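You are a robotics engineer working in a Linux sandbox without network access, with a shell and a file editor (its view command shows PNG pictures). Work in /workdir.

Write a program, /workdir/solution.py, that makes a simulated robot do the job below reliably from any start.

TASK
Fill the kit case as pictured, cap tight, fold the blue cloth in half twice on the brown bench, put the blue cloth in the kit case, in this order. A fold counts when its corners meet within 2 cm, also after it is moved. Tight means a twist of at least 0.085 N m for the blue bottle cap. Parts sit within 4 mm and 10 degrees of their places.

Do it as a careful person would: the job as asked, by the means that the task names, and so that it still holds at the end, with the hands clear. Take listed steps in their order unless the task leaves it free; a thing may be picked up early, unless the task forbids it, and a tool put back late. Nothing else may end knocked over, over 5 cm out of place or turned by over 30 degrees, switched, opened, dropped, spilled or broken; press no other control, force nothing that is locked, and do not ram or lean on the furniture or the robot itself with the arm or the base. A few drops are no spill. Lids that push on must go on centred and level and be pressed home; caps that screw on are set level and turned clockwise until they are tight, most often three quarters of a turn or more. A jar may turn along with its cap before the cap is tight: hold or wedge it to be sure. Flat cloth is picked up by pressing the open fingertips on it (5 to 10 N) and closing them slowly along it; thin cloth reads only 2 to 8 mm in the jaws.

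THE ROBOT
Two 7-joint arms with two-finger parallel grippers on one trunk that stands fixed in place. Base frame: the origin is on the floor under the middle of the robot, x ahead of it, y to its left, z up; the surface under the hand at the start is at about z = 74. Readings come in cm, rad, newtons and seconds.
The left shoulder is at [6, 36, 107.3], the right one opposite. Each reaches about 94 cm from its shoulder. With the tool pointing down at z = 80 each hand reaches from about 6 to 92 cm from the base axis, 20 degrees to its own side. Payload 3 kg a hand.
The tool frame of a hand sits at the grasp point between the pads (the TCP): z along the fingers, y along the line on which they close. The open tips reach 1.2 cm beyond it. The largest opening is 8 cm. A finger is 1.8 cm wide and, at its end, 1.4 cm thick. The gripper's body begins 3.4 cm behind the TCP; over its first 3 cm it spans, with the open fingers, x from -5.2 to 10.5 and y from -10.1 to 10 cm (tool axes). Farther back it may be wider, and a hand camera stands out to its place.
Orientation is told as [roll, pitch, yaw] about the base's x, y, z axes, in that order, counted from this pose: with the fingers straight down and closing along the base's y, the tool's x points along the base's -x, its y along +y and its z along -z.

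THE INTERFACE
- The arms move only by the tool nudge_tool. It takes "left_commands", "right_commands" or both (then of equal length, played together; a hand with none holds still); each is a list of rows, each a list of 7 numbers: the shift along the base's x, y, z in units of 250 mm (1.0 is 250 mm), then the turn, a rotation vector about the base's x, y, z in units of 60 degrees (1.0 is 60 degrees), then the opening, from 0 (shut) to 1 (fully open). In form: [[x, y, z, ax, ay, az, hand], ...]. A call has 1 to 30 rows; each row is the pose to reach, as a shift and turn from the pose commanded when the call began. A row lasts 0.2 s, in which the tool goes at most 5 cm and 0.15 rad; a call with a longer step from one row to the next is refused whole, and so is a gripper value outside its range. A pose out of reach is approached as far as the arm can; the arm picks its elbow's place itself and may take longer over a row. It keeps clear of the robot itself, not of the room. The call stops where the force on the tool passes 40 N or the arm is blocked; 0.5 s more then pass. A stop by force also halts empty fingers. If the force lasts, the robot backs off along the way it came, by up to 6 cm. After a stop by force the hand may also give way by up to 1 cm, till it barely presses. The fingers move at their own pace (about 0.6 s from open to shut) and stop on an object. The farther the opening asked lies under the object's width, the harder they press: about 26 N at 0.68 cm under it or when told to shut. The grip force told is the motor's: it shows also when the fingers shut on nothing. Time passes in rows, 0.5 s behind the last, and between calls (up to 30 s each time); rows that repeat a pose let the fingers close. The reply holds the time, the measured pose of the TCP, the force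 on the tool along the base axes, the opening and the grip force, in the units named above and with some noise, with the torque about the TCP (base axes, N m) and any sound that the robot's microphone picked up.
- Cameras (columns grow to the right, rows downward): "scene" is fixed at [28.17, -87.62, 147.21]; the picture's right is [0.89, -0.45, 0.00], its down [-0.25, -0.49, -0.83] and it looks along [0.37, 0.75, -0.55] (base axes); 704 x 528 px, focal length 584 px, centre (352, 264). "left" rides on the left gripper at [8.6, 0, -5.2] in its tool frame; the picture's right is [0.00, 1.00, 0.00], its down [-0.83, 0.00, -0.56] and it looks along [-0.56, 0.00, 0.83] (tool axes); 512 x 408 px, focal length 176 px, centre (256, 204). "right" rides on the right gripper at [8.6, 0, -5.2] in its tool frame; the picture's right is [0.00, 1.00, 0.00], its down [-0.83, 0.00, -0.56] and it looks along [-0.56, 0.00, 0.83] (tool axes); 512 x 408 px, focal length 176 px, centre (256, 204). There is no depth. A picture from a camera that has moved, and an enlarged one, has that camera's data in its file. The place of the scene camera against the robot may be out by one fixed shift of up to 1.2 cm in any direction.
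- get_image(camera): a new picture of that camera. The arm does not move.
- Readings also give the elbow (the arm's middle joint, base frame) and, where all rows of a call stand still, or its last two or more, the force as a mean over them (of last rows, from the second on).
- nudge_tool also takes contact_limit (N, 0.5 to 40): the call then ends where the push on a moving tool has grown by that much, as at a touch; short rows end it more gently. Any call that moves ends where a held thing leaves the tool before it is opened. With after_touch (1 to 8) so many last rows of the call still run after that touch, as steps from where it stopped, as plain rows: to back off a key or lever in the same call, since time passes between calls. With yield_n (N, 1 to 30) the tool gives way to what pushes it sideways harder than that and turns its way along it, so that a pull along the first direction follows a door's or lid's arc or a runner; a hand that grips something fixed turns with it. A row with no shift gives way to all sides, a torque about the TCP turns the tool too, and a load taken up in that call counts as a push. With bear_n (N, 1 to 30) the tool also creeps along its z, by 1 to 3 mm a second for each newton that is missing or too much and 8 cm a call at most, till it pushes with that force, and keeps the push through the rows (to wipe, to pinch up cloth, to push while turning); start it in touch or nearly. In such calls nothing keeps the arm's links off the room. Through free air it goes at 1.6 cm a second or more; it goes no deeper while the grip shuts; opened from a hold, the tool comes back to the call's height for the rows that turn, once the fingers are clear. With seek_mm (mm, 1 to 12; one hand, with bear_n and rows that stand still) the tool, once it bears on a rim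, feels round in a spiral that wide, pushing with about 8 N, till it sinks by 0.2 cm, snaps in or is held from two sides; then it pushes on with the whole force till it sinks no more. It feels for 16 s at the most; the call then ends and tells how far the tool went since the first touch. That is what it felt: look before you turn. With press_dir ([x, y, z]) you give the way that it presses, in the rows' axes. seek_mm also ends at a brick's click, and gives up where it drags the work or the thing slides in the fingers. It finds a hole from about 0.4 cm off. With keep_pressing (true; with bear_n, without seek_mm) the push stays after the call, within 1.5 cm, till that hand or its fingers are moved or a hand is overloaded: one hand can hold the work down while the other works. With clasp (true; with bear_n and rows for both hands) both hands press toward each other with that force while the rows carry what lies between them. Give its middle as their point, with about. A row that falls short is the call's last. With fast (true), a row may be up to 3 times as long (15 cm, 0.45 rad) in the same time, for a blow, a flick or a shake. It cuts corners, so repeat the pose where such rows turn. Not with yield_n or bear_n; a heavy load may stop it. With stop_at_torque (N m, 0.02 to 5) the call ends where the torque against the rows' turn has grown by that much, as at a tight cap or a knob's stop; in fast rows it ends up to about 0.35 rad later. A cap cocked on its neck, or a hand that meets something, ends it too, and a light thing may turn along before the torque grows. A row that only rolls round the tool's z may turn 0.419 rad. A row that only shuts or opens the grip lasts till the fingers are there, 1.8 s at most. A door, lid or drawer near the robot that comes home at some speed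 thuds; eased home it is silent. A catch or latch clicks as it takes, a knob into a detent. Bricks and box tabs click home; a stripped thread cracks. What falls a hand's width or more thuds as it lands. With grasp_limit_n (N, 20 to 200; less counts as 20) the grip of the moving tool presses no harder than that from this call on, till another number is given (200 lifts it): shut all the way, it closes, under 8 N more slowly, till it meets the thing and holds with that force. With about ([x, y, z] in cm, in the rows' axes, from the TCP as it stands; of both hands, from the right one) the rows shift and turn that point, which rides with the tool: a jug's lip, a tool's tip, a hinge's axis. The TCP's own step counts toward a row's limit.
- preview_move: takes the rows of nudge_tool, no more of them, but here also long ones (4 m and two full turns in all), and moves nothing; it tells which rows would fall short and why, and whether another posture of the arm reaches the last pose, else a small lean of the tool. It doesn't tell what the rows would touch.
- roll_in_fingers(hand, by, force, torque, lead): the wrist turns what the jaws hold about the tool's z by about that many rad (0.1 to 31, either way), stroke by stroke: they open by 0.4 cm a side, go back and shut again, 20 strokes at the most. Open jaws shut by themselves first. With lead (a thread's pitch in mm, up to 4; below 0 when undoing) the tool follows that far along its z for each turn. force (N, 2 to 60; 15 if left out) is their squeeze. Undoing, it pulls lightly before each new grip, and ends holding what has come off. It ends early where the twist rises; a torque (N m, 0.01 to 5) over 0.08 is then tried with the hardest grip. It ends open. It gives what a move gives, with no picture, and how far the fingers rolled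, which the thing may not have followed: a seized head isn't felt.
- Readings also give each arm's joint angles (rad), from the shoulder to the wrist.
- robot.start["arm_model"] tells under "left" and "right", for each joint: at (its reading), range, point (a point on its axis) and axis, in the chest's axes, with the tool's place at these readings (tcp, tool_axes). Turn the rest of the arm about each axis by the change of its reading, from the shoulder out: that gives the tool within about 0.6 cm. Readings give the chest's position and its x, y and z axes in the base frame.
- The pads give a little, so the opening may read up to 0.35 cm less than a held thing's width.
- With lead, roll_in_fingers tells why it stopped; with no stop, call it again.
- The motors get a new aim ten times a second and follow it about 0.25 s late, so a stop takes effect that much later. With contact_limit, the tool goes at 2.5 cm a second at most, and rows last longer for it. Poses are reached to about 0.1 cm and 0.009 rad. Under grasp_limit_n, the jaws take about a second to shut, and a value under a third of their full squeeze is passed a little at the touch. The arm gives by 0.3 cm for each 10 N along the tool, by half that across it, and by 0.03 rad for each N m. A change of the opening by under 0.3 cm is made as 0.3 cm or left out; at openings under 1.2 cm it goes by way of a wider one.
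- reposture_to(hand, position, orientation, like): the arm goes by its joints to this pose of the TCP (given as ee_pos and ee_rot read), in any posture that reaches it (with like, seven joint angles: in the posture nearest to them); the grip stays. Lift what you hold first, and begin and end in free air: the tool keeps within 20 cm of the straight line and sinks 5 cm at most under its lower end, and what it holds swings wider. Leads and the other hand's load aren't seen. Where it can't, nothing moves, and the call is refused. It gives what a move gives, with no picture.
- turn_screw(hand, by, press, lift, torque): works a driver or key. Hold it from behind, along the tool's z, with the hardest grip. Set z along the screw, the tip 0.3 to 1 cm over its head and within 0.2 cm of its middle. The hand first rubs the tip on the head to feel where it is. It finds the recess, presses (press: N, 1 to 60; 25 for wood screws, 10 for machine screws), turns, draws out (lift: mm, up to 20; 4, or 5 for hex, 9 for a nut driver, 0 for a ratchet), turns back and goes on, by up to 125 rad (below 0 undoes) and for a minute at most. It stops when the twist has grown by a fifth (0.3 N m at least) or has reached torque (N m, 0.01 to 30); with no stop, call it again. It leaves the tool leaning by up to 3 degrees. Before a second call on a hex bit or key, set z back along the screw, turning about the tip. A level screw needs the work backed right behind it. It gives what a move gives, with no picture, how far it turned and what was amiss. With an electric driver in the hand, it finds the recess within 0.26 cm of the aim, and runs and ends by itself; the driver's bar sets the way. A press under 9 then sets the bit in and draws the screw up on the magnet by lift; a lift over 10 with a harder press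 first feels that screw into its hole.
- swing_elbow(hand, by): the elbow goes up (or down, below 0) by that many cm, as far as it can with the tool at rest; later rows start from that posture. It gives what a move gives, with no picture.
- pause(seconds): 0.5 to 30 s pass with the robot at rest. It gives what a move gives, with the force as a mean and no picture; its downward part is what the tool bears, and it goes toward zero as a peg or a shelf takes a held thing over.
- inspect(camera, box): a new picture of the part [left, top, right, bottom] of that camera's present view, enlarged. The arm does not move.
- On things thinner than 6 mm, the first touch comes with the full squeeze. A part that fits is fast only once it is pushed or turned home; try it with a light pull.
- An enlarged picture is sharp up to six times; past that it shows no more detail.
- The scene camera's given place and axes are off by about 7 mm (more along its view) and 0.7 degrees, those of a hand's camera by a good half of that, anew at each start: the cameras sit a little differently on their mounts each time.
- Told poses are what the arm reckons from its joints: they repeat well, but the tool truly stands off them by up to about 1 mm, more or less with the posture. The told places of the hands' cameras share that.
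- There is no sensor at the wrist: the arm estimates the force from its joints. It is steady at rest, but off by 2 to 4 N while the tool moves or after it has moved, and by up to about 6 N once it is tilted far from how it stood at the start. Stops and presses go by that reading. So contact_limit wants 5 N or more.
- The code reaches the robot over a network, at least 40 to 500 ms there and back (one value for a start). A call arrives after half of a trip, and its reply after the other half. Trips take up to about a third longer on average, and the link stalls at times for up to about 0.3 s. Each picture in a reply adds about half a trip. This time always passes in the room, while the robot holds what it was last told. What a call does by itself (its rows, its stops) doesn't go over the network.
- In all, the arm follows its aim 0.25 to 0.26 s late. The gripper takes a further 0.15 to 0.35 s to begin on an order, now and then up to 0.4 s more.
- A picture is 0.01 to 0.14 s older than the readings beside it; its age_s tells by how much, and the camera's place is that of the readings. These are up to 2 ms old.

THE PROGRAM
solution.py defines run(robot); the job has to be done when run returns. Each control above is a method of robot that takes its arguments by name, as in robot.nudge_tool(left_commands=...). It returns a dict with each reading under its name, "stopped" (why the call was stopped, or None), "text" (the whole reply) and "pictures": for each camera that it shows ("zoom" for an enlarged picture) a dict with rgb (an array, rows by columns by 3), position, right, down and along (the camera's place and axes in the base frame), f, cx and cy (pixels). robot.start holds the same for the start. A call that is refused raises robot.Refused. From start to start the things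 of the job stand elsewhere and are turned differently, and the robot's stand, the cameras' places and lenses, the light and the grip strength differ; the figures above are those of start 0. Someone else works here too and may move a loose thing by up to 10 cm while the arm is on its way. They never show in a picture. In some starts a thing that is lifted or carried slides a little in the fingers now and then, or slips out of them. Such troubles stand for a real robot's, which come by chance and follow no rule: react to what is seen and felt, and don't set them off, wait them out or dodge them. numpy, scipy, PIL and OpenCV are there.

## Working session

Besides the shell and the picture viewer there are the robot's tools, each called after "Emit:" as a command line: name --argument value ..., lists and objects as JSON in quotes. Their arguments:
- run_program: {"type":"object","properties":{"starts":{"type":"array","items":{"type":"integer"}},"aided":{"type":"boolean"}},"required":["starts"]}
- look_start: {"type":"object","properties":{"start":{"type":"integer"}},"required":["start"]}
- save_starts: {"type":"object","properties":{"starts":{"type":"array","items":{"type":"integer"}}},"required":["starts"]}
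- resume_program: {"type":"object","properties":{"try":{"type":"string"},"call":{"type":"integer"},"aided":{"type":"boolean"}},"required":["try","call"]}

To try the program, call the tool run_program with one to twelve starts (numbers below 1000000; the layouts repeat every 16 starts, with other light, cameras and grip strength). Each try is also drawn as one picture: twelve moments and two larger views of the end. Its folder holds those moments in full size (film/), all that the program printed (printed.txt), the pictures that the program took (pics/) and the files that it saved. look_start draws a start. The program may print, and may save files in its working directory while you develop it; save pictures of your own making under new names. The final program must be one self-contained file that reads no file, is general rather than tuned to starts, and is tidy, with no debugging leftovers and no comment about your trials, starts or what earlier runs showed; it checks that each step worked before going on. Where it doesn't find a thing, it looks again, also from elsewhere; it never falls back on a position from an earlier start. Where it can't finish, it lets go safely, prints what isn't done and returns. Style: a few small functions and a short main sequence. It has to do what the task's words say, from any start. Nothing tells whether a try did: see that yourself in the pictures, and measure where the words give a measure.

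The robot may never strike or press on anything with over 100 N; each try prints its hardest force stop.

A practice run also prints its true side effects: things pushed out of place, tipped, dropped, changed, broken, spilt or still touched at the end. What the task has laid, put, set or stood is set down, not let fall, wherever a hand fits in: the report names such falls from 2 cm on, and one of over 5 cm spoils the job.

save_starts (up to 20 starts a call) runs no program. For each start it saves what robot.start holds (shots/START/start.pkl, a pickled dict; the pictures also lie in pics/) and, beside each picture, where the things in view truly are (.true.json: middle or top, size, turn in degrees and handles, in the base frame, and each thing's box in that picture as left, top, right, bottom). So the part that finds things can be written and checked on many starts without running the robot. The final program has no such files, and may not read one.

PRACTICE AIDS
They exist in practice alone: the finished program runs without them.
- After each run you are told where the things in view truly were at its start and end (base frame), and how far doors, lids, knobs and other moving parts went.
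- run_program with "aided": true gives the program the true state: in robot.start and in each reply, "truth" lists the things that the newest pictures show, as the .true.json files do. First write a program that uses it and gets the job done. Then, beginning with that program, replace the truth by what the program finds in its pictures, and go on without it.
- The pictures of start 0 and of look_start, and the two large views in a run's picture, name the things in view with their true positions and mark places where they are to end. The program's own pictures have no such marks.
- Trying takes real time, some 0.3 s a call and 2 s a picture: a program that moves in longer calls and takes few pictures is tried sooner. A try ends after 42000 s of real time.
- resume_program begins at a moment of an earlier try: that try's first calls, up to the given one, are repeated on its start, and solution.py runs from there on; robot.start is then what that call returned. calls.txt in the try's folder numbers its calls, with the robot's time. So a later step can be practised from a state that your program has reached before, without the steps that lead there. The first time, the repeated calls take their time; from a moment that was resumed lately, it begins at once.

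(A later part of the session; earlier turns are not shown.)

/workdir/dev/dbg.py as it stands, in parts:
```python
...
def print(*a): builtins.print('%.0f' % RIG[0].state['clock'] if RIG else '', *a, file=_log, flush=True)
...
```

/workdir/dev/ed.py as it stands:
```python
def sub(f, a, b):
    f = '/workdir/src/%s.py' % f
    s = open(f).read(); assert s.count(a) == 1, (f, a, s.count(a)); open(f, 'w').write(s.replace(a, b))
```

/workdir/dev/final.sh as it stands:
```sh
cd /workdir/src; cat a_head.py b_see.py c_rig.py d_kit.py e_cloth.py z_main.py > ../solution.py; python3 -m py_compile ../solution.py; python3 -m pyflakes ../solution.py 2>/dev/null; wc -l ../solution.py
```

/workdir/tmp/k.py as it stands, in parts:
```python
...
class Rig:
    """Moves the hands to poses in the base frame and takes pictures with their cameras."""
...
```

```bash
cd /workdir && sed -n 860,1266p solution.py
```

```text
        unload(rig)
        resisted = resisted + 1 if "torque" in stopped else 0
        if resisted == 2:
            return True
    return False


def screw_on(bench, name, foot):
    """Turn the cap home in strokes till it is tight."""
    rig = bench.rig
    if not put_on(bench, name, foot, 0.9):
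        return False
    start = at(rig.pose("right")[0], FLOOR + THINGS["bottle"].height + 0.4)
    for stroke in range(1, 9):
        turn_cap(rig)
        if stroke >= 3 and tight(rig):
            return True
        rig.go("right", opening=4)
        rig.move({"right": [(None, facing(yaw), 4) for yaw in (35, 140)]}, turn=0.145)
        rig.settle("right", start - min(0.15 * stroke, 0.35) * Z, facing(140))
        rig.go("right", opening=0)
    raise Failed("the cap is not tight")


def press_on(bench, name, foot):
    """Press the lid onto the pot till it clicks."""
    rig = bench.rig
    rig.sounds = ""
    if not put_on(bench, name, foot, 0.55):
        return False
    for force in (28, 30):
        if "snap" not in rig.sounds and "click" not in rig.sounds:
            rig.go("right", rows=12, bear_n=force)
            unload(rig)
    return "snap" in rig.sounds or "click" in rig.sounds


def retake(bench, name):
    """Take up a part that has come to its place by a slip, so as to set it properly."""
    jar = PACKED[name][0]
    place = bench.hole(jar) + (name != jar) * (THINGS[jar].height - THINGS[name].height / 2) * Z
    return grasp(bench, "right", name, Sighting(0, place, 0, False, None, None), bench.foam.yaw + 90)


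def pack(bench, name, put_home):
    """Fetch a part and put it home; after a slip, find it again and start over."""
    take = fetch
    for _ in range(14):
        try:
            foot = take(bench, name)
            home = put_home(bench, name, foot)
            if home:
                let_go(bench.rig, "right", name)
                bench.loose[name] = None
            else:
                set_down(bench, "right", name, foot)
        except Slipped as trouble:
            print(f"Trying again: {trouble}.")
            bench.rig.withdraw()
            home, bench.loose[name] = False, None
        bench.measure_case()
        take = retake if bench.shows_packed(name) else fetch
        if home and take is retake:
            del bench.loose[name]
            return
    raise Failed(f"the {name} is not in its place")


def look_around(rig):
    """Find the case and the parts, and true up both hand cameras on them."""
    bench = Bench(rig)
    rig.park("left")
    for _ in range(3):
        bench.find_case()
        if rig.calibrate("right", "foam", bench.foam.place, ((-90, 4, 100), (-90, 1, 90), (0, 8, 91), (90, 1, 90), (90, 4, 100))):
            break
    bench.measure_case()
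    rig.park("right")
    for _ in range(3):
        bench.survey("left", 6, 58)
        if rig.calibrate("left", "pot", bench.search("pot"), ((-45, -3, 97), (-90, 1, 91), (0, -6, 91), (90, 1, 91), (0, 6, 91))):
            break
    bench.stand = bench.search("brush")
    for name in PARTS:
        if bench.loose[name] is None:
            bench.search(name)
    return bench


def fill_case(bench):
    for name, finish in zip(PARTS, (insert, screw_on, insert, press_on, insert)):
        pack(bench, name, finish)


# ---------------------------------------------------------------- the cloth

CLOTH, BUNDLE, COMPARTMENT = 30.3, (15.8, 15.8), 20.7  # sides of the spread cloth, the folded one and its place in the case
# span: the jaws' opening; sweep: how far the outer finger travels; depth: how deep they press;
# height: where the edge lies; thickest: the most that a clean pinch reads.
Pinch = namedtuple("Pinch", "span sweep depth height thickest")
SINGLE, DOUBLE, FOURFOLD = Pinch(4.5, 0, 0.2, 0.1, 0.3), Pinch(5, 5, 0.12, 0.3, 0.7), Pinch(8, 8, 0.35, 0.8, 0.85)


def area(rim):
    return cv2.contourArea(np.float32(rim[:, :2]))


def cloth_rim(bench, view, height):
    """Points along the cloth's outline in this view, taken to lie at this height over the bench."""
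    mask = cv2.morphologyEx(np.uint8(view.masks["blue"] & (view.warm < -0.25)), cv2.MORPH_OPEN, np.ones((3, 3)))
    contours = cv2.findContours(mask, cv2.RETR_EXTERNAL, cv2.CHAIN_APPROX_NONE)[0]
    rims = [view.point(contour[:, 0] + 0.5, BENCH + height) for contour in contours]
    rims = [rim for rim in rims if area(rim) > 20 and rim[:, 0].mean() > bench.foam.place[0] - 30]
    if not rims:
        raise Slipped("the cloth is not in sight")
    return max(rims, key=area)


def corner(rim, angle):
    """Where the outermost edges meet at the corner that points along way(angle)."""
    depth = rim @ way(angle)
    near = rim[depth > depth.max() - 3]
    return at(sum(way(a) * (near @ way(a)).max() for a in (angle - 45, angle + 45)), BENCH)


def edge(rim, near, inward):
    """Where a finger that comes along this line first meets the cloth."""
    met = rim[abs((rim - near) @ np.cross(Z, inward)) < 1.3]
    if not len(met):
        raise Slipped("the cloth is not where it was")
    return near + inward * ((met - near) @ inward).min()


Patch = namedtuple("Patch", "middle yaw rim view")


def survey_cloth(bench, near, size, height):
    """Look straight down on the cloth, which should be of about this size; gives the rectangle around it."""
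    rig, z = bench.rig, 82 + 0.8 * max(size)
    rig.choose("right")
    for shift in (0 * X, 0 * X, 0 * X, 12 * Y, 10 * X, -12 * Y, 0 * X):
        rig.travel("right", within_reach("right", at(near + shift + (14 - (z - BENCH) / 2) * X, z)), 0, 8)
        with suppress(Slipped):
            view = rig.look("right")
            rim = cloth_rim(bench, view, height)
            middle, _, angle = cv2.minAreaRect(np.float32(rim[:, :2]))
            yaw, moved, near = (angle + 45) % 90 - 45, gap(middle, near + shift), at(middle, BENCH)
            sides = np.array([np.ptp(rim @ way(yaw + a)) for a in (0, 90)])
            if moved < 2.5 and abs(sides - size).max() < 3.5:
                return Patch(near, yaw, rim, view)
    raise Failed("the cloth does not lie as it should")


def tips(point, height, rotation, opening=0):
    """The waypoint that has the fingertips at this height over the point."""
    return at(point, BENCH + height) - TIP * rotation.apply(Z), rotation, opening


def touch(rig, hand, point, rotation, opening, aside=0):
    """Set the fingertips down lightly on the cloth at this point, coming in from aside; gives the tool's height."""
    rig.move({hand: [(point + aside + height * Z, rotation, opening) for height in (7.5, 6.5)]})
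    rig.move({hand: [(point + shift, None, None) for shift in (aside + 2.9 * Z, 2.3 * Z, 2 * Z)]}, contact_limit=10)
    rig.go(hand, point + 0.7 * Z, step=0.1, contact_limit=5)
    if rig.pose(hand)[0][2] > point[2] + 2.2 or gap(rig.pose(hand)[0], point) > 0.7:
        raise Slipped("the fingers cannot get at the cloth")
    return rig.pose(hand)[0][2]


def pat(rig, hand, point):
    """Press a kink in the cloth flat."""
    rig.move({hand: [tips(point, height, facing(0), 1.5) for height in (7, 5, 4, 3, 2, 1.5)]})
    rig.go(hand, *tips(point, 0.35, facing(0), 1.5), step=0.2, hold=2, contact_limit=8)


def pinch(rig, hand, outside, inward, rotation, style):
    """Gather the edge between a finger that stands outside it and one that presses on the cloth; gives where they meet."""
    meeting, opening = outside + style.sweep * inward, style.span
    z = touch(rig, hand, outside + style.span / 2 * inward, rotation, style.span)
    for ease in np.arange(0, 0.2, 0.025):
        closing = [(at(meeting + w * (0.5 - style.sweep / style.span) * inward, z - style.depth + ease), rotation, w)
                   for w in np.linspace(opening, 0, 2 + int(2 * opening))]
        if not rig.move({hand: closing}, hold=3, contact_limit=min(14 + 40 * style.depth, 25)):
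            break
        opening = rig.width(hand)
    rig.go(hand, at(meeting, z + 0.3), rotation, 0, hold=2)
    return meeting


def unjam(rig, hand):
    """Let a kink that holds the jaws apart spring up, and shut them a little higher."""
    rig.go(hand, opening=rig.width(hand) + 0.5)
    rig.go(hand, rig.aim[hand][0] + 0.35 * Z)
    rig.go(hand, opening=0)


def unroll(rig, hand, pin, outward, rotation):
    """Let go of a pinched edge and brush it out flat."""
    rig.go(hand, *tips(pin + 2.25 * outward, 1.5, rotation, 4), rows=4, hold=2)
    rig.move({hand: [tips(pin + beyond * outward, height, rotation, 4) for beyond, height in ((4.25, 1.2), (4.25, 4), (0, 11))]}, step=1.2)


def catch(bench, hand, near, aim, inward, rotation, style):
    """Look closely at the cloth and pinch it where aim(rim) says; gives the pinched point."""
    rig = bench.rig
    for _ in range(4):
        rig.travel(hand, within_reach(hand, at(near + 2 * inward, 86)), bearing(rotation.apply(-X)), style.span)
        outside = aim(cloth_rim(bench, rig.look(hand, near, 9), style.height))
        if gap(outside, near) > 3.5:
            raise Slipped("the cloth is not where it was")
        pin = pinch(rig, hand, outside, inward, rotation, style)
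        if style != SINGLE and rig.width(hand) > style.thickest:
            unjam(rig, hand)
        if 0.1 < rig.width(hand) <= style.thickest:
            return pin
        rig.go(hand, *tips(pin - 0.5 * inward, 1.3, pitch(inward, -12) * rotation), rows=4)
        unroll(rig, hand, pin - 0.5 * inward, -inward, rotation)
    raise Slipped("the fingers do not catch the cloth")


def keep_cloth(rig, *hands):
    if min(map(rig.width, hands)) < 0.08:
        raise Slipped("the cloth is not in the fingers")


def find_flat_cloth(bench):
    """Find the spread cloth, and slide it away from the robot while a near corner is out of reach or at the bench's edge."""
    rig, near, front = bench.rig, bench.foam.place + (-8, 30, 0), bench.foam.place[0] - 28.5
    for _ in range(5):
        cloth = survey_cloth(bench, near, (CLOTH, CLOTH), 0.1)
        ends = {hand: corner(cloth.rim, cloth.yaw + 135 * k) for hand, k in SIDE.items()}
        if all(gap(end, shoulder(hand)) > 29 and end[0] > front for hand, end in ends.items()):
            return cloth
        near, point = cloth.middle + 5 * X, cloth.middle + 11 * way(cloth.yaw)
        rig.travel("right", at(point, HOVER), cloth.yaw)
        rig.go("right", at(point + 5 * X, touch(rig, "right", point, facing(cloth.yaw), 8) - 0.1), step=0.5, contact_limit=20)
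    raise Failed("the cloth is out of reach")


def lead(rig, half, points, opening=0, **options):
    """Lead both hands, this far to either side, through (middle, height, yaw, lean) points."""
    rig.move({hand: [tips(middle + k * half * way(yaw + 90), height, pitch(way(yaw), lean) * facing(yaw - 90 * k), opening)
                     for middle, height, yaw, lean in points] for hand, k in SIDE.items()}, **options)
    if not opening:
        keep_cloth(rig, *SIDE)


def lay_edge(rig, half, place, yaw):
    """Draw the held edge toward the robot, down to this place, and let it unroll."""
    def stages(*points):
        return [(place + ahead * way(yaw), height, yaw, lean) for ahead, height, lean in points]

    lead(rig, half, stages((6, 5, 15), (3, 2.8, 23), (0, 2.2, 23)), step=1.5, hold=2)
    lead(rig, half, stages((0, 2.2, 23)), 5, hold=4)
    lead(rig, half, stages((0, 1.7, 10), (-2.75, 1, 0), (-2.75, 5, 0), (-1, 14, 0)), 5, step=1.5)


def lay_lower_half(bench, half, start, yaw):
    """Let the held cloth hang free and lay its lower half down; gives that half's corners, or spreads the cloth out again."""
    rig, drop = bench.rig, CLOTH - 3
    foot = at((max(bench.foam.place[0] - 22, 30), bench.foam.place[1] + 30.5), BENCH)
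    aims = [foot + k * CLOTH / 2 * Y for k in SIDE.values()]

    def stages(*points):
        return [(foot + ahead * X, height, 0, lean) for ahead, height, lean in points]

    lead(rig, half, [(start, 15, yaw, 0), (start, drop + 3, yaw, 0), *stages((-3, drop + 3, 0))], step=2.5, hold=6)
    lead(rig, half, stages((0, drop, 0), (9, drop - 4, 0), (22, drop - 17, 0), (14, 8, 10)), step=2)
    with suppress(Slipped):
        ends = [corner(cloth_rim(bench, rig.look(hand, aim, 9), 0.1), 135 * SIDE[hand]) for hand, aim in zip(SIDE, aims)]
        if gap(*ends) > CLOTH - 0.6 and max(map(gap, ends, aims)) < 4.5:
            return ends
    lead(rig, half, stages((10, 15, 0), (10, drop + 3, 0), (24, drop + 3, 0)), step=2.5, hold=6)
    lead(rig, half, stages((24, drop + 1, 0), (16, drop - 4, 0), (4, 8, 10)), step=2)
    lay_edge(rig, half, foot - 3 * X, 0)
    raise Slipped("the cloth does not lie flat")


def fold_toward_robot(bench):
    """Lift the cloth by its near corners, lay its lower half down and draw the upper half back over it."""
    rig, cloth = bench.rig, find_flat_cloth(bench)
    u, v, pins = way(cloth.yaw), way(cloth.yaw + 90), []
    for hand, k in reversed(SIDE.items()):
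        def aim(rim):
            return corner(rim, cloth.yaw + 135 * k) - 0.5 * u - 2.5 * k * v
        pins.append(catch(bench, hand, aim(cloth.rim), aim, u, pitch(u, -0.4) * facing(cloth.yaw - 90 * k), SINGLE))
    half = gap(*pins) / 2
    lead(rig, half, [(sum(pins) / 2, 3, cloth.yaw, 0)], step=2.5)
    ends = lay_lower_half(bench, half, sum(pins) / 2 + 8 * u, cloth.yaw)
    yaw = bearing(ends[0] - ends[1]) - 94
    lay_edge(rig, half, sum(ends) / 2 + 3.8 * way(yaw) + 0.4 * way(yaw + 90), yaw)
    return sum(ends) / 2 + CLOTH / 4 * way(yaw)


def near_corners(bench, cloth):
    """The two corners toward the robot, left one first, each seen from straight above."""
    ends = []
    for angle in (cloth.yaw + 135, cloth.yaw - 135):
        rough = corner(cloth.rim, angle)
        bench.rig.travel("left", at(rough + LENS[0] * way(cloth.yaw), 86), cloth.yaw, 8)
        ends.append(corner(cloth_rim(bench, bench.rig.look("left", rough - 3 * way(angle), 9), 0.3), angle))
    return ends


def turn_over(rig, pin, hinge, v):
    """Swing the pinched edge up over the hinge, draw it taut along v as it comes down, and let it unroll."""
    rotation, radius = facing(bearing(v) - 90), gap(pin, hinge) - 0.5
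    end = hinge + (radius + 0.7) * v + 0.15 * np.cross(Z, v)

    def stage(point, height, lean):
        return tips(point, height, pitch(v, lean) * rotation)

    rig.move({"left": [stage(hinge - radius * way(angle)[0] * v, 0.45 + radius * way(angle)[1], lean)
                       for angle, lean in ((15, -10), (30, -25), (50, -35), (70, -35), (90, -30))]}, step=1.5)
    keep_cloth(rig, "left")
    rig.move({"left": [stage(end - short * v, height, lean) for short, height, lean in
                       ((9, 9.5, -15), (6.5, 8, 0), (4, 5.5, 10), (2, 3.5, 15), (0.5, 2.5, 15), (0, 1.3, 12))]}, step=1.5)
    unroll(rig, "left", end, v, rotation)


def fold_leftward(bench, middle):
    """Take both layers at the right end and turn them over onto the left end."""
    rig, cloth = bench.rig, survey_cloth(bench, middle, (CLOTH / 2, CLOTH), 0.3)
    rig.choose("left")
    ends = near_corners(bench, cloth)
    v = unit(ends[0] - ends[1])
    u = np.cross(v, Z)
    hinge, near = sum(ends) / 2 + 8 * u, ends[1] + 8 * u
    pin = catch(bench, "left", near, lambda rim: edge(rim, near, v) - 0.6 * v, v, pitch(v, -1.5) * facing(bearing(u)), DOUBLE)
    turn_over(rig, pin, hinge, v)
    bundle = survey_cloth(bench, hinge + CLOTH / 4 * v, BUNDLE, 0.5)
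    pat(rig, "right", corner(bundle.rim, bundle.yaw + 135) - 2.8 * way(bundle.yaw + 135))
    return bundle.middle


def shortfall(bundle):
    """How far the top layer's loose edge lies short of the layers under it, as told by its shadow."""
    tip, backs = at(corner(bundle.rim, bundle.yaw + 135), bundle.rim[0, 2]), np.arange(3, -0.5, -0.04)
    lines = tip + np.outer(np.arange(1.6, 3.2, 0.04), way(bundle.yaw))[:, None] - np.outer(backs, way(bundle.yaw + 90))
    shade = cv2.blur(np.log(bundle.view.sample(bundle.view.light, lines)), (3, 9))
    return np.median(((abs(shade[:, 5:] - shade[:, :-5]) > 0.06) * backs[5:]).max(1))


def even_out(bench, home):
    """Spread the fingers on the stowed bundle till its top layer covers the others; gives the bundle."""
    rig, bundle = bench.rig, survey_cloth(bench, home, BUNDLE, 0.9)
    for nearer in (4, 3.2):
        if shortfall(bundle) < 0.7:
            break
        u, v, spread = way(bundle.yaw), way(bundle.yaw + 90), min(shortfall(bundle) + 0.5, 2.2)
        with suppress(Slipped):
            point = edge(bundle.rim, at(bundle.middle - nearer * u, FLOOR), v) + 4.2 * v
            point += max((home - point) @ v - 4.6, 0) * v
            z = touch(rig, "right", point, pitch(v, 0.8) * facing(bundle.yaw), 4, aside=-1.5 * v)
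            rig.go("right", at(point + spread / 2 * v, z + 0.06), opening=4 + spread, rows=8, hold=3)
        bundle = survey_cloth(bench, home, BUNDLE, 0.9)
    return bundle


def stow(bench, middle):
    """Take the bundle at its last crease, trail its loose edges over the rim and lay it on the case's floor."""
    bench.measure_case()
    rig, yaw, bundle = bench.rig, bench.foam.yaw, survey_cloth(bench, middle, BUNDLE, 0.5)
    u, v, taken = way(bundle.yaw), way(bundle.yaw + 90), facing(bundle.yaw)
    near = corner(bundle.rim, bundle.yaw + 135) + 5.6 * u - CLOTH / 2 * v
    pin = catch(bench, "right", near, lambda rim: edge(rim, near, v) - 1.85 * v, v, pitch(v, -0.5) * taken, FOURFOLD)
    home, trail = bench.foam.place - 13.35 * way(yaw), way(yaw + 90)
    end = home + spin(Z, yaw - bundle.yaw).apply(pin - bundle.middle) - 1.4 * trail

    def over(behind, height, lean, opening=0):
        return tips(end + behind * trail, height, pitch(trail, lean) * facing(yaw), opening)

    rig.move({"right": [tips(pin, 3, taken), tips(pin + 0.5 * v, 8, taken), over(16.5, 8, 0)]}, step=1.5)
    keep_cloth(rig, "right")
    rig.move({"right": [over(9, 8.2, 0), over(4.5, 7, 0), over(1, 3, 12), over(0, 2.4, 12)]}, step=1.2)
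    rig.go("right", *over(-3, 2.4, 12, 7), rows=4, hold=2)
    rig.go("right", *over(-3, 12, 0, 7), step=1.5)
    if box_gap(even_out(bench, home).rim, home, yaw, *[COMPARTMENT / 2] * 3).max() > 1:
        raise Failed("the cloth hangs over the case's rim")


def attempt(step, bench, *arguments):
    """Do a step with the cloth; after a slip, look again and start it over."""
    for _ in range(4):
        try:
            return step(bench, *arguments)
        except Slipped as trouble:
            print(f"Trying again: {trouble}.")
            bench.rig.withdraw()
    raise Failed("the cloth keeps slipping away")


def run(robot):
    rig = Rig(robot)
    undone = ["filling the case", "the first fold", "the second fold", "putting the cloth in the case"]
    try:
        bench = look_around(rig)
        fill_case(bench)
        undone.pop(0)
        middle = attempt(fold_toward_robot, bench)
        undone.pop(0)
        middle = attempt(fold_leftward, bench, middle)
        undone.pop(0)
        attempt(stow, bench, middle)
        print("The job is done.")
    except (Failed, robot.Refused) as reason:
        print(f"Stopped, as {reason}. Not done: {', '.join(undone)}.")
    rig.withdraw()
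```

```bash
cd /workdir && ls; d=$(ls -d */227*422* 2>/dev/null || find . -maxdepth 3 -name '*227*422*'); echo $d; ls $d; cat $d/printed.txt; sed -n '338,400p' $d/calls.txt | cut -c1-260
```

```text
__pycache__
dev
keep
pics
runs
shots
solution.py
src
start0
tmp
runs/227_start422
calls.txt
film
film.png
pics
printed.txt
solution.py
Trying again: the bottle is not in the fingers.
The job is done.
338 669.2 s inspect
339 670.8 s nudge_tool
340 673.5 s nudge_tool
341 676.4 s nudge_tool
342 680.2 s nudge_tool
343 682.2 s nudge_tool
344 685.7 s nudge_tool
345 689.1 s nudge_tool
346 691.1 s nudge_tool
347 694.4 s nudge_tool
348 698.8 s nudge_tool
349 700.3 s reposture_to
350 705.5 s nudge_tool
351 705.8 s inspect
352 708.8 s nudge_tool
353 711.3 s nudge_tool
354 712.3 s reposture_to
355 717.3 s nudge_tool
356 717.7 s inspect
357 718.9 s reposture_to
358 722.9 s nudge_tool
359 723.3 s inspect
360 725.7 s nudge_tool
361 726.0 s inspect
362 727.7 s nudge_tool
363 730.4 s nudge_tool
364 733.0 s nudge_tool
365 738.1 s nudge_tool
366 739.5 s nudge_tool
367 744.8 s nudge_tool
368 749.0 s nudge_tool
369 751.0 s nudge_tool
370 753.3 s nudge_tool
371 754.3 s reposture_to
372 756.4 s nudge_tool
373 756.7 s inspect
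374 758.7 s nudge_tool
375 761.8 s nudge_tool
376 764.2 s nudge_tool
377 767.8 s nudge_tool
378 768.8 s reposture_to
379 771.5 s nudge_tool
380 771.8 s inspect
```

```bash
cd /workdir && ls -t dev | head -30; ls -td tries/* 2>/dev/null | head; 
```

```text
fallback_226.py
q3.py
q2.py
q1.py
fallback_204.py
drop2.py
drop.py
ed.py
rp.py
nopic.py
ld.py
pn.py
fallback_196.py
final.sh
dbc.py
d_kit_v12.py
e_cloth_v12.py
u.py
e_cloth_v11.py
rs.sh
s2.py
s1.py
v.py
lastp.py
f1p.py
full.py
k2.py
k1.py
d2.py
c2.sh
```

```bash
cd /workdir && cat dev/q3.py; echo ----; cat dev/q2.py; echo ---; ls -dt runs/* | head -8; for d in $(ls -dt runs/* | head -5); do echo $d; cat $d/solution.py | head -20; cat $d/printed.txt | head -30; done
```

```text
T = []
def _p(r, rig, tracks, options):
    if 'stop_at_torque' in options: T.append(r[15:16] or '-')
wrap(Rig, 'play', _p)
def rel(rig):
    rig.robot.get_image(camera='scene'); return int(TRUTH['cap']['yaw'] - TRUTH['bottle']['yaw']) % 360
N = []
def _tc(r, rig):
    N.append(1); T.append(' %d ' % rel(rig))
    if len(N) < 3:
        tight(rig); bear(rig, 10); rig.go('right', None, facing(-70)); unload(rig)
wrap(None, 'turn_cap', _tc)
wrap(None, 'screw_on', lambda r, b, *a: print('SCREW', r, ''.join(T), rel(b.rig), b.rig.pose('right')[0], b.rig.state['right_finger_force']), lambda *a: (T.clear(), N.clear()))


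def run(robot):
    rig = Rig(robot)
    try:
        bench = look_around(rig)
        pack(bench, 'bottle', insert); pack(bench, 'cap', screw_on); print('KIT DONE')
    except (Failed, robot.Refused) as e: print('FAILED', e)
    rig.withdraw()
----
exec(open('dev/ed.py').read())
s = open('src/d_kit.py').read()
a, b = s.index('def tight(rig):'), s.index('    rig = bench.rig\n    if not put_on(bench, name, foot, 0.9)')
sub('d_kit', s[a:b], '''def tight(rig):
    """Does the pressed cap, twice running, resist a short turn with well over the twist asked for?"""
    resisted = 0
    for _ in range(4):
        bear(rig, 25)
        stopped = rig.go("right", None, spin(Z, -8) * rig.aim["right"][1], rows=4, stop_at_torque=0.15)
        unload(rig)
        resisted = resisted + 1 if "torque" in stopped else 0
        if resisted == 2:
            return True
    return False


def screw_on(bench, name, foot):
    """Turn the cap home in strokes till it is tight."""
''')
sub('d_kit', 'if stroke >= 4 and tight(rig)', 'if stroke >= 3 and tight(rig)')
---
runs/232_start422
runs/231_start422
runs/230_start422
runs/229_start422
runs/228_start422
runs/227_start430
runs/227_start412
runs/227_start423
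runs/232_start422
def run(robot):
    print(" | ".join(l[:110] for l in robot.start["text"].splitlines() if any(k in l for k in ("ee_pos", "stop", "width", "heard"))))
    raise SystemError("probe only")
left_ee_pos: [41.42, -12.73, 75.55] | left_width: 0.42 | right_ee_pos: [43.95, -58.96, 100.27] | right_width: 8.0
Traceback (most recent call last):
  File "solution.py", line 3, in run
    raise SystemError("probe only")
SystemError: probe only
runs/231_start422
def run(robot):
    print(" | ".join(l[:110] for l in robot.start["text"].splitlines() if any(k in l for k in ("ee_pos", "stop", "width", "heard"))))
    raise SystemError("probe only")
left_ee_pos: [24.73, 11.64, 75.36] | left_width: 0.22 | right_ee_pos: [26.61, -13.46, 75.6] | right_width: 0.2 | stopped in row 14 (left hand): the force on the tool changed by as much as was asked; the commanded pose now l
Traceback (most recent call last):
  File "solution.py", line 3, in run
    raise SystemError("probe only")
SystemError: probe only
runs/230_start422
def run(robot):
    print(" | ".join(l[:110] for l in robot.start["text"].splitlines() if any(k in l for k in ("ee_pos", "stop", "width", "heard"))))
    raise SystemError("probe only")
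left_ee_pos: [43.99, 59.0, 100.02] | left_width: 8.0 | right_ee_pos: [26.57, -13.46, 75.61] | right_width: 0.2
Traceback (most recent call last):
  File "solution.py", line 3, in run
    raise SystemError("probe only")
SystemError: probe only
runs/229_start422
def run(robot):
    print(" | ".join(l[:110] for l in robot.start["text"].splitlines() if any(k in l for k in ("ee_pos", "stop", "width", "heard"))))
    raise SystemError("probe only")
left_ee_pos: [44.0, 58.99, 100.02] | left_width: 8.0 | right_ee_pos: [54.67, -39.03, 89.0] | right_width: 3.2
Traceback (most recent call last):
  File "solution.py", line 3, in run
    raise SystemError("probe only")
SystemError: probe only
runs/228_start422
def run(robot):
    print(" | ".join(l[:110] for l in robot.start["text"].splitlines() if any(k in l for k in ("ee_pos", "stop", "width", "heard"))))
    raise SystemError("probe only")
left_ee_pos: [44.01, 59.04, 100.01] | left_width: 8.0 | right_ee_pos: [54.52, -32.47, 84.71] | right_width: 3.85
Traceback (most recent call last):
  File "solution.py", line 3, in run
    raise SystemError("probe only")
SystemError: probe only
```

```bash
cd /workdir && cat > solution.py <<'E'
def run(robot):
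    print(" | ".join(l[:260] for l in robot.start["text"].splitlines() if any(k in l for k in ("ee_pos", "stop", "width", "heard", "contact_force", "joint"))))
    raise SystemError("probe only")
E
tail -3 runs/227_start422/calls.txt
```

```text
378 768.8 s reposture_to
379 771.5 s nudge_tool
380 771.8 s inspect
```

Emit:
resume_program --try "227_start422" --call 365

```text
start 422: the program crashed; ended at 740 s after 0 calls; force stops 0; side effects: silver cloth is still touched; picture: runs/233_start422/film.png
truly, at the start (base frame, cm): silver dip bottle middle [42.4, 17.3, 77.6], turned 95.0 degrees; red polish pot middle [47.6, 25.9, 76.1], turned 19.0 degrees; round brush middle [65.8, 28.8, 79.2], turned 113.0 degrees; blue bottle cap middle [33.7, 19.5, 74.8], turned 112.0 degrees; white pot lid middle [74.7, 17.6, 74.5], turned -156.0 degrees; blue cloth middle [42.4, -1.1, 74.0], its own corners [[26.3, 14.2, 74.1], [27.2, -16.0, 74.1], [57.5, -15.8, 74.1], [56.7, 14.5, 74.1]], 100% lying open; brown bench top [59.0, -2.0, 74.0], turned -90.0 degrees; kit case top [41.0, -32.0, 74.4], turned -90.0 degrees; care kit leaflet middle [77.3, -9.7, 87.3], turned -85.0 degrees; brush block middle [65.8, 28.8, 75.2], turned -67.0 degrees; kit case middle [44.0, -32.0, 75.5], turned -90.0 degrees
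truly, at the end (base frame, cm): silver dip bottle middle [54.8, -25.5, 78.0], turned 111.0 degrees; red polish pot middle [54.8, -32.5, 76.5], turned 31.0 degrees; round brush middle [54.7, -39.0, 79.1], turned 102.0 degrees; blue bottle cap middle [54.8, -25.5, 81.0], turned -102.0 degrees; white pot lid middle [54.8, -32.5, 78.5], turned -72.0 degrees; blue cloth middle [41.4, 7.2, 74.9], its own corners [[34.2, 13.3, 74.1], [36.2, 14.9, 74.5], [35.9, 14.0, 74.7], [34.3, 13.1, 74.1]], 20% lying open; brown bench top [59.0, -2.0, 74.0], turned -90.0 degrees; kit case top [41.2, -32.0, 74.4], turned -90.0 degrees; brush block middle [65.8, 28.8, 75.2], turned -67.0 degrees; kit case middle [44.2, -32.0, 75.5], turned -90.0 degrees; care kit leaflet middle [77.3, -9.7, 87.3], turned -85.0 degrees
left_ee_pos: [44.0, 58.99, 100.02] | left_contact_force: [-0.1, 0.9, -0.4] | left_width: 8.0 | left_joint angles: [0.218, -0.29, -0.756, 2.501, -0.264, 0.873, -0.344] | right_ee_pos: [39.95, 4.73, 75.43] | right_contact_force: [0.6, -3.6, 7.6] | right_width: 0.33 | right_joint angles: [0.581, 0.583, 0.243, 2.239, -0.374, 0.344, 1.152] | right joints allow a turn about the tool's z of: [1.92, -5.236]
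Traceback (most recent call last):
  File "solution.py", line 3, in run
    raise SystemError("probe only")
SystemError: probe only
```

Emit:
resume_program --try "227_start422" --call 377

```text
start 422: the program crashed; ended at 770 s after 0 calls; force stops 0; side effects: silver cloth is still touched; picture: runs/234_start422/film.png
truly, at the start (base frame, cm): silver dip bottle middle [42.4, 17.3, 77.6], turned 95.0 degrees; red polish pot middle [47.6, 25.9, 76.1], turned 19.0 degrees; round brush middle [65.8, 28.8, 79.2], turned 113.0 degrees; blue bottle cap middle [33.7, 19.5, 74.8], turned 112.0 degrees; white pot lid middle [74.7, 17.6, 74.5], turned -156.0 degrees; blue cloth middle [42.4, -1.1, 74.0], its own corners [[26.3, 14.2, 74.1], [27.2, -16.0, 74.1], [57.5, -15.8, 74.1], [56.7, 14.5, 74.1]], 100% lying open; brown bench top [59.0, -2.0, 74.0], turned -90.0 degrees; kit case top [41.0, -32.0, 74.4], turned -90.0 degrees; care kit leaflet middle [77.3, -9.7, 87.3], turned -85.0 degrees; brush block middle [65.8, 28.8, 75.2], turned -67.0 degrees; kit case middle [44.0, -32.0, 75.5], turned -90.0 degrees
truly, at the end (base frame, cm): silver dip bottle middle [54.8, -25.5, 78.0], turned 111.0 degrees; red polish pot middle [54.8, -32.5, 76.5], turned 31.0 degrees; round brush middle [54.7, -39.1, 79.1], turned 102.0 degrees; blue bottle cap middle [54.8, -25.5, 81.0], turned -102.0 degrees; white pot lid middle [54.8, -32.5, 78.5], turned -72.0 degrees; blue cloth middle [40.9, -31.7, 75.1], its own corners [[34.0, -24.6, 74.5], [36.3, -22.8, 74.8], [35.3, -23.6, 75.0], [33.9, -24.8, 74.5]], 26% lying open; brown bench top [59.0, -2.0, 74.0], turned -90.0 degrees; kit case top [41.2, -32.0, 74.4], turned -90.0 degrees; kit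 case middle [44.2, -32.0, 75.5], turned -90.0 degrees; brush block middle [65.8, 28.8, 75.2], turned -67.0 degrees
left_ee_pos: [44.01, 59.0, 100.01] | left_contact_force: [0.8, -0.2, -0.3] | left_width: 8.0 | left_joint angles: [0.218, -0.29, -0.756, 2.501, -0.264, 0.873, -0.344] | right_ee_pos: [37.18, -34.52, 75.98] | right_contact_force: [-1.2, -0.6, 0.8] | right_width: 6.02 | right_joint angles: [0.065, 0.274, -0.003, 2.929, 0.038, -0.063, -0.012] | right joints allow a turn about the tool's z of: [2.967, -4.712]
Traceback (most recent call last):
  File "solution.py", line 3, in run
    raise SystemError("probe only")
SystemError: probe only
```

```bash
cd /workdir && sh dev/final.sh; cat dev/rs.sh; echo ---; cat dev/full.py; echo ---; cat dev/c2.sh; ls dev/*.sh; grep -l "def wrap" dev/*.py
```

```text
1266 ../solution.py
cd /workdir; i=0; for d in $(ls -d runs/* | tail -$1); do echo $d; cat $d/log.txt; python3 dev/ps.py 400 ${d#runs/} 1,2,3,4; cp tmp/a.png tmp/r$i.png; i=$((i+1)); done; python3 -c "
import cv2,numpy as np
a=np.vstack([cv2.imread('tmp/r%d.png'%i)[30:270] for i in range($1)]).astype(float)
cv2.imwrite('tmp/a.png',np.uint8(np.clip((a-30)*1.5,0,255)))"
---

def STAGE(rig, hand, style, pin):
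    if style.span == 8:
        HELD.setdefault('d', [])
        if len(HELD['d']) == 1: return HELD['d'].append('>')
        rig.look(hand, pin + 4 * Y, 10); c = OC()[[3, 0, 1, 2]]; d = (c - pin) @ unit(at(rig.pose(hand)[1].apply(Y), 0))
        HELD['d'].append(' '.join('%d' % round(10 * x) for x in (d if style.span == 8 else abs(d[[0, 2, 3]]))))
        if len(HELD['d']) == 3: print('DD', ''.join(HELD.pop('d'))); style.span == 8 and S2('pinched')
---
cd /workdir; date; python3 dev/d2.py $1 | while read v s rest; do echo "$v $s $(grep F1 runs/$1_start$s/log.txt | cut -d' ' -f3-5,7-9) $rest [$(grep DD runs/$1_start$s/log.txt | cut -d' ' -f3- | tr '\n' ' ')]"; done | sed 's/\b0\././g; s/wt/t/'; grep -E "FAIL|STOP|Trying" runs/$1_*/log.txt | sed 's/runs.[0-9]*_start//; s/.log.txt:[0-9]*//; s/  */ /g' | cut -c1-110; grep -c LAY runs/$1_*/log.txt | grep -v ':1'; for d in runs/$1_*; do sed '/LAY/q' $d/log.txt | grep '  shut' | sed 's/.*=0//' | tr -d '\n'; printf ' '; done
dev/b.sh
dev/c.sh
dev/c1.sh
dev/c2.sh
dev/f.sh
dev/final.sh
dev/j.sh
dev/k.sh
dev/l.sh
dev/l2.sh
dev/logs.sh
dev/r.sh
dev/rs.sh
dev/t.sh
dev/tr.sh
dev/u.sh
dev/dbg.py
dev/fallback_100.py
```

```bash
cd /workdir && cat > dev/flog.py <<'E'


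import traceback as _tb
_play = Rig.play


def _logged(self, tracks, options):
    r = _play(self, tracks, options)
    names = ">".join(f.name for f in _tb.extract_stack()[:-1] if f.filename.endswith("solution.py") and f.name not in ("move", "go", "run"))
    with open("log.txt", "a") as f:
        s = self.state
        f.write("%.1f %s %s %s | %s | %s\n" % (s["clock"], names, options, " ".join(
            "%s %s F%s w%s" % (h[0], s[h + "_ee_pos"], s[h + "_contact_force"], s[h + "_width"]) for h in tracks), s["stopped"] or "",
            " ".join(l for l in s["text"].splitlines() if not l.startswith(("left", "right", "chest", "clock", "stopped")))[:200]))
    return r


Rig.play = _logged
E
sh dev/final.sh && cat dev/flog.py >> solution.py && python3 -m py_compile solution.py
```

```text
1266 ../solution.py
```

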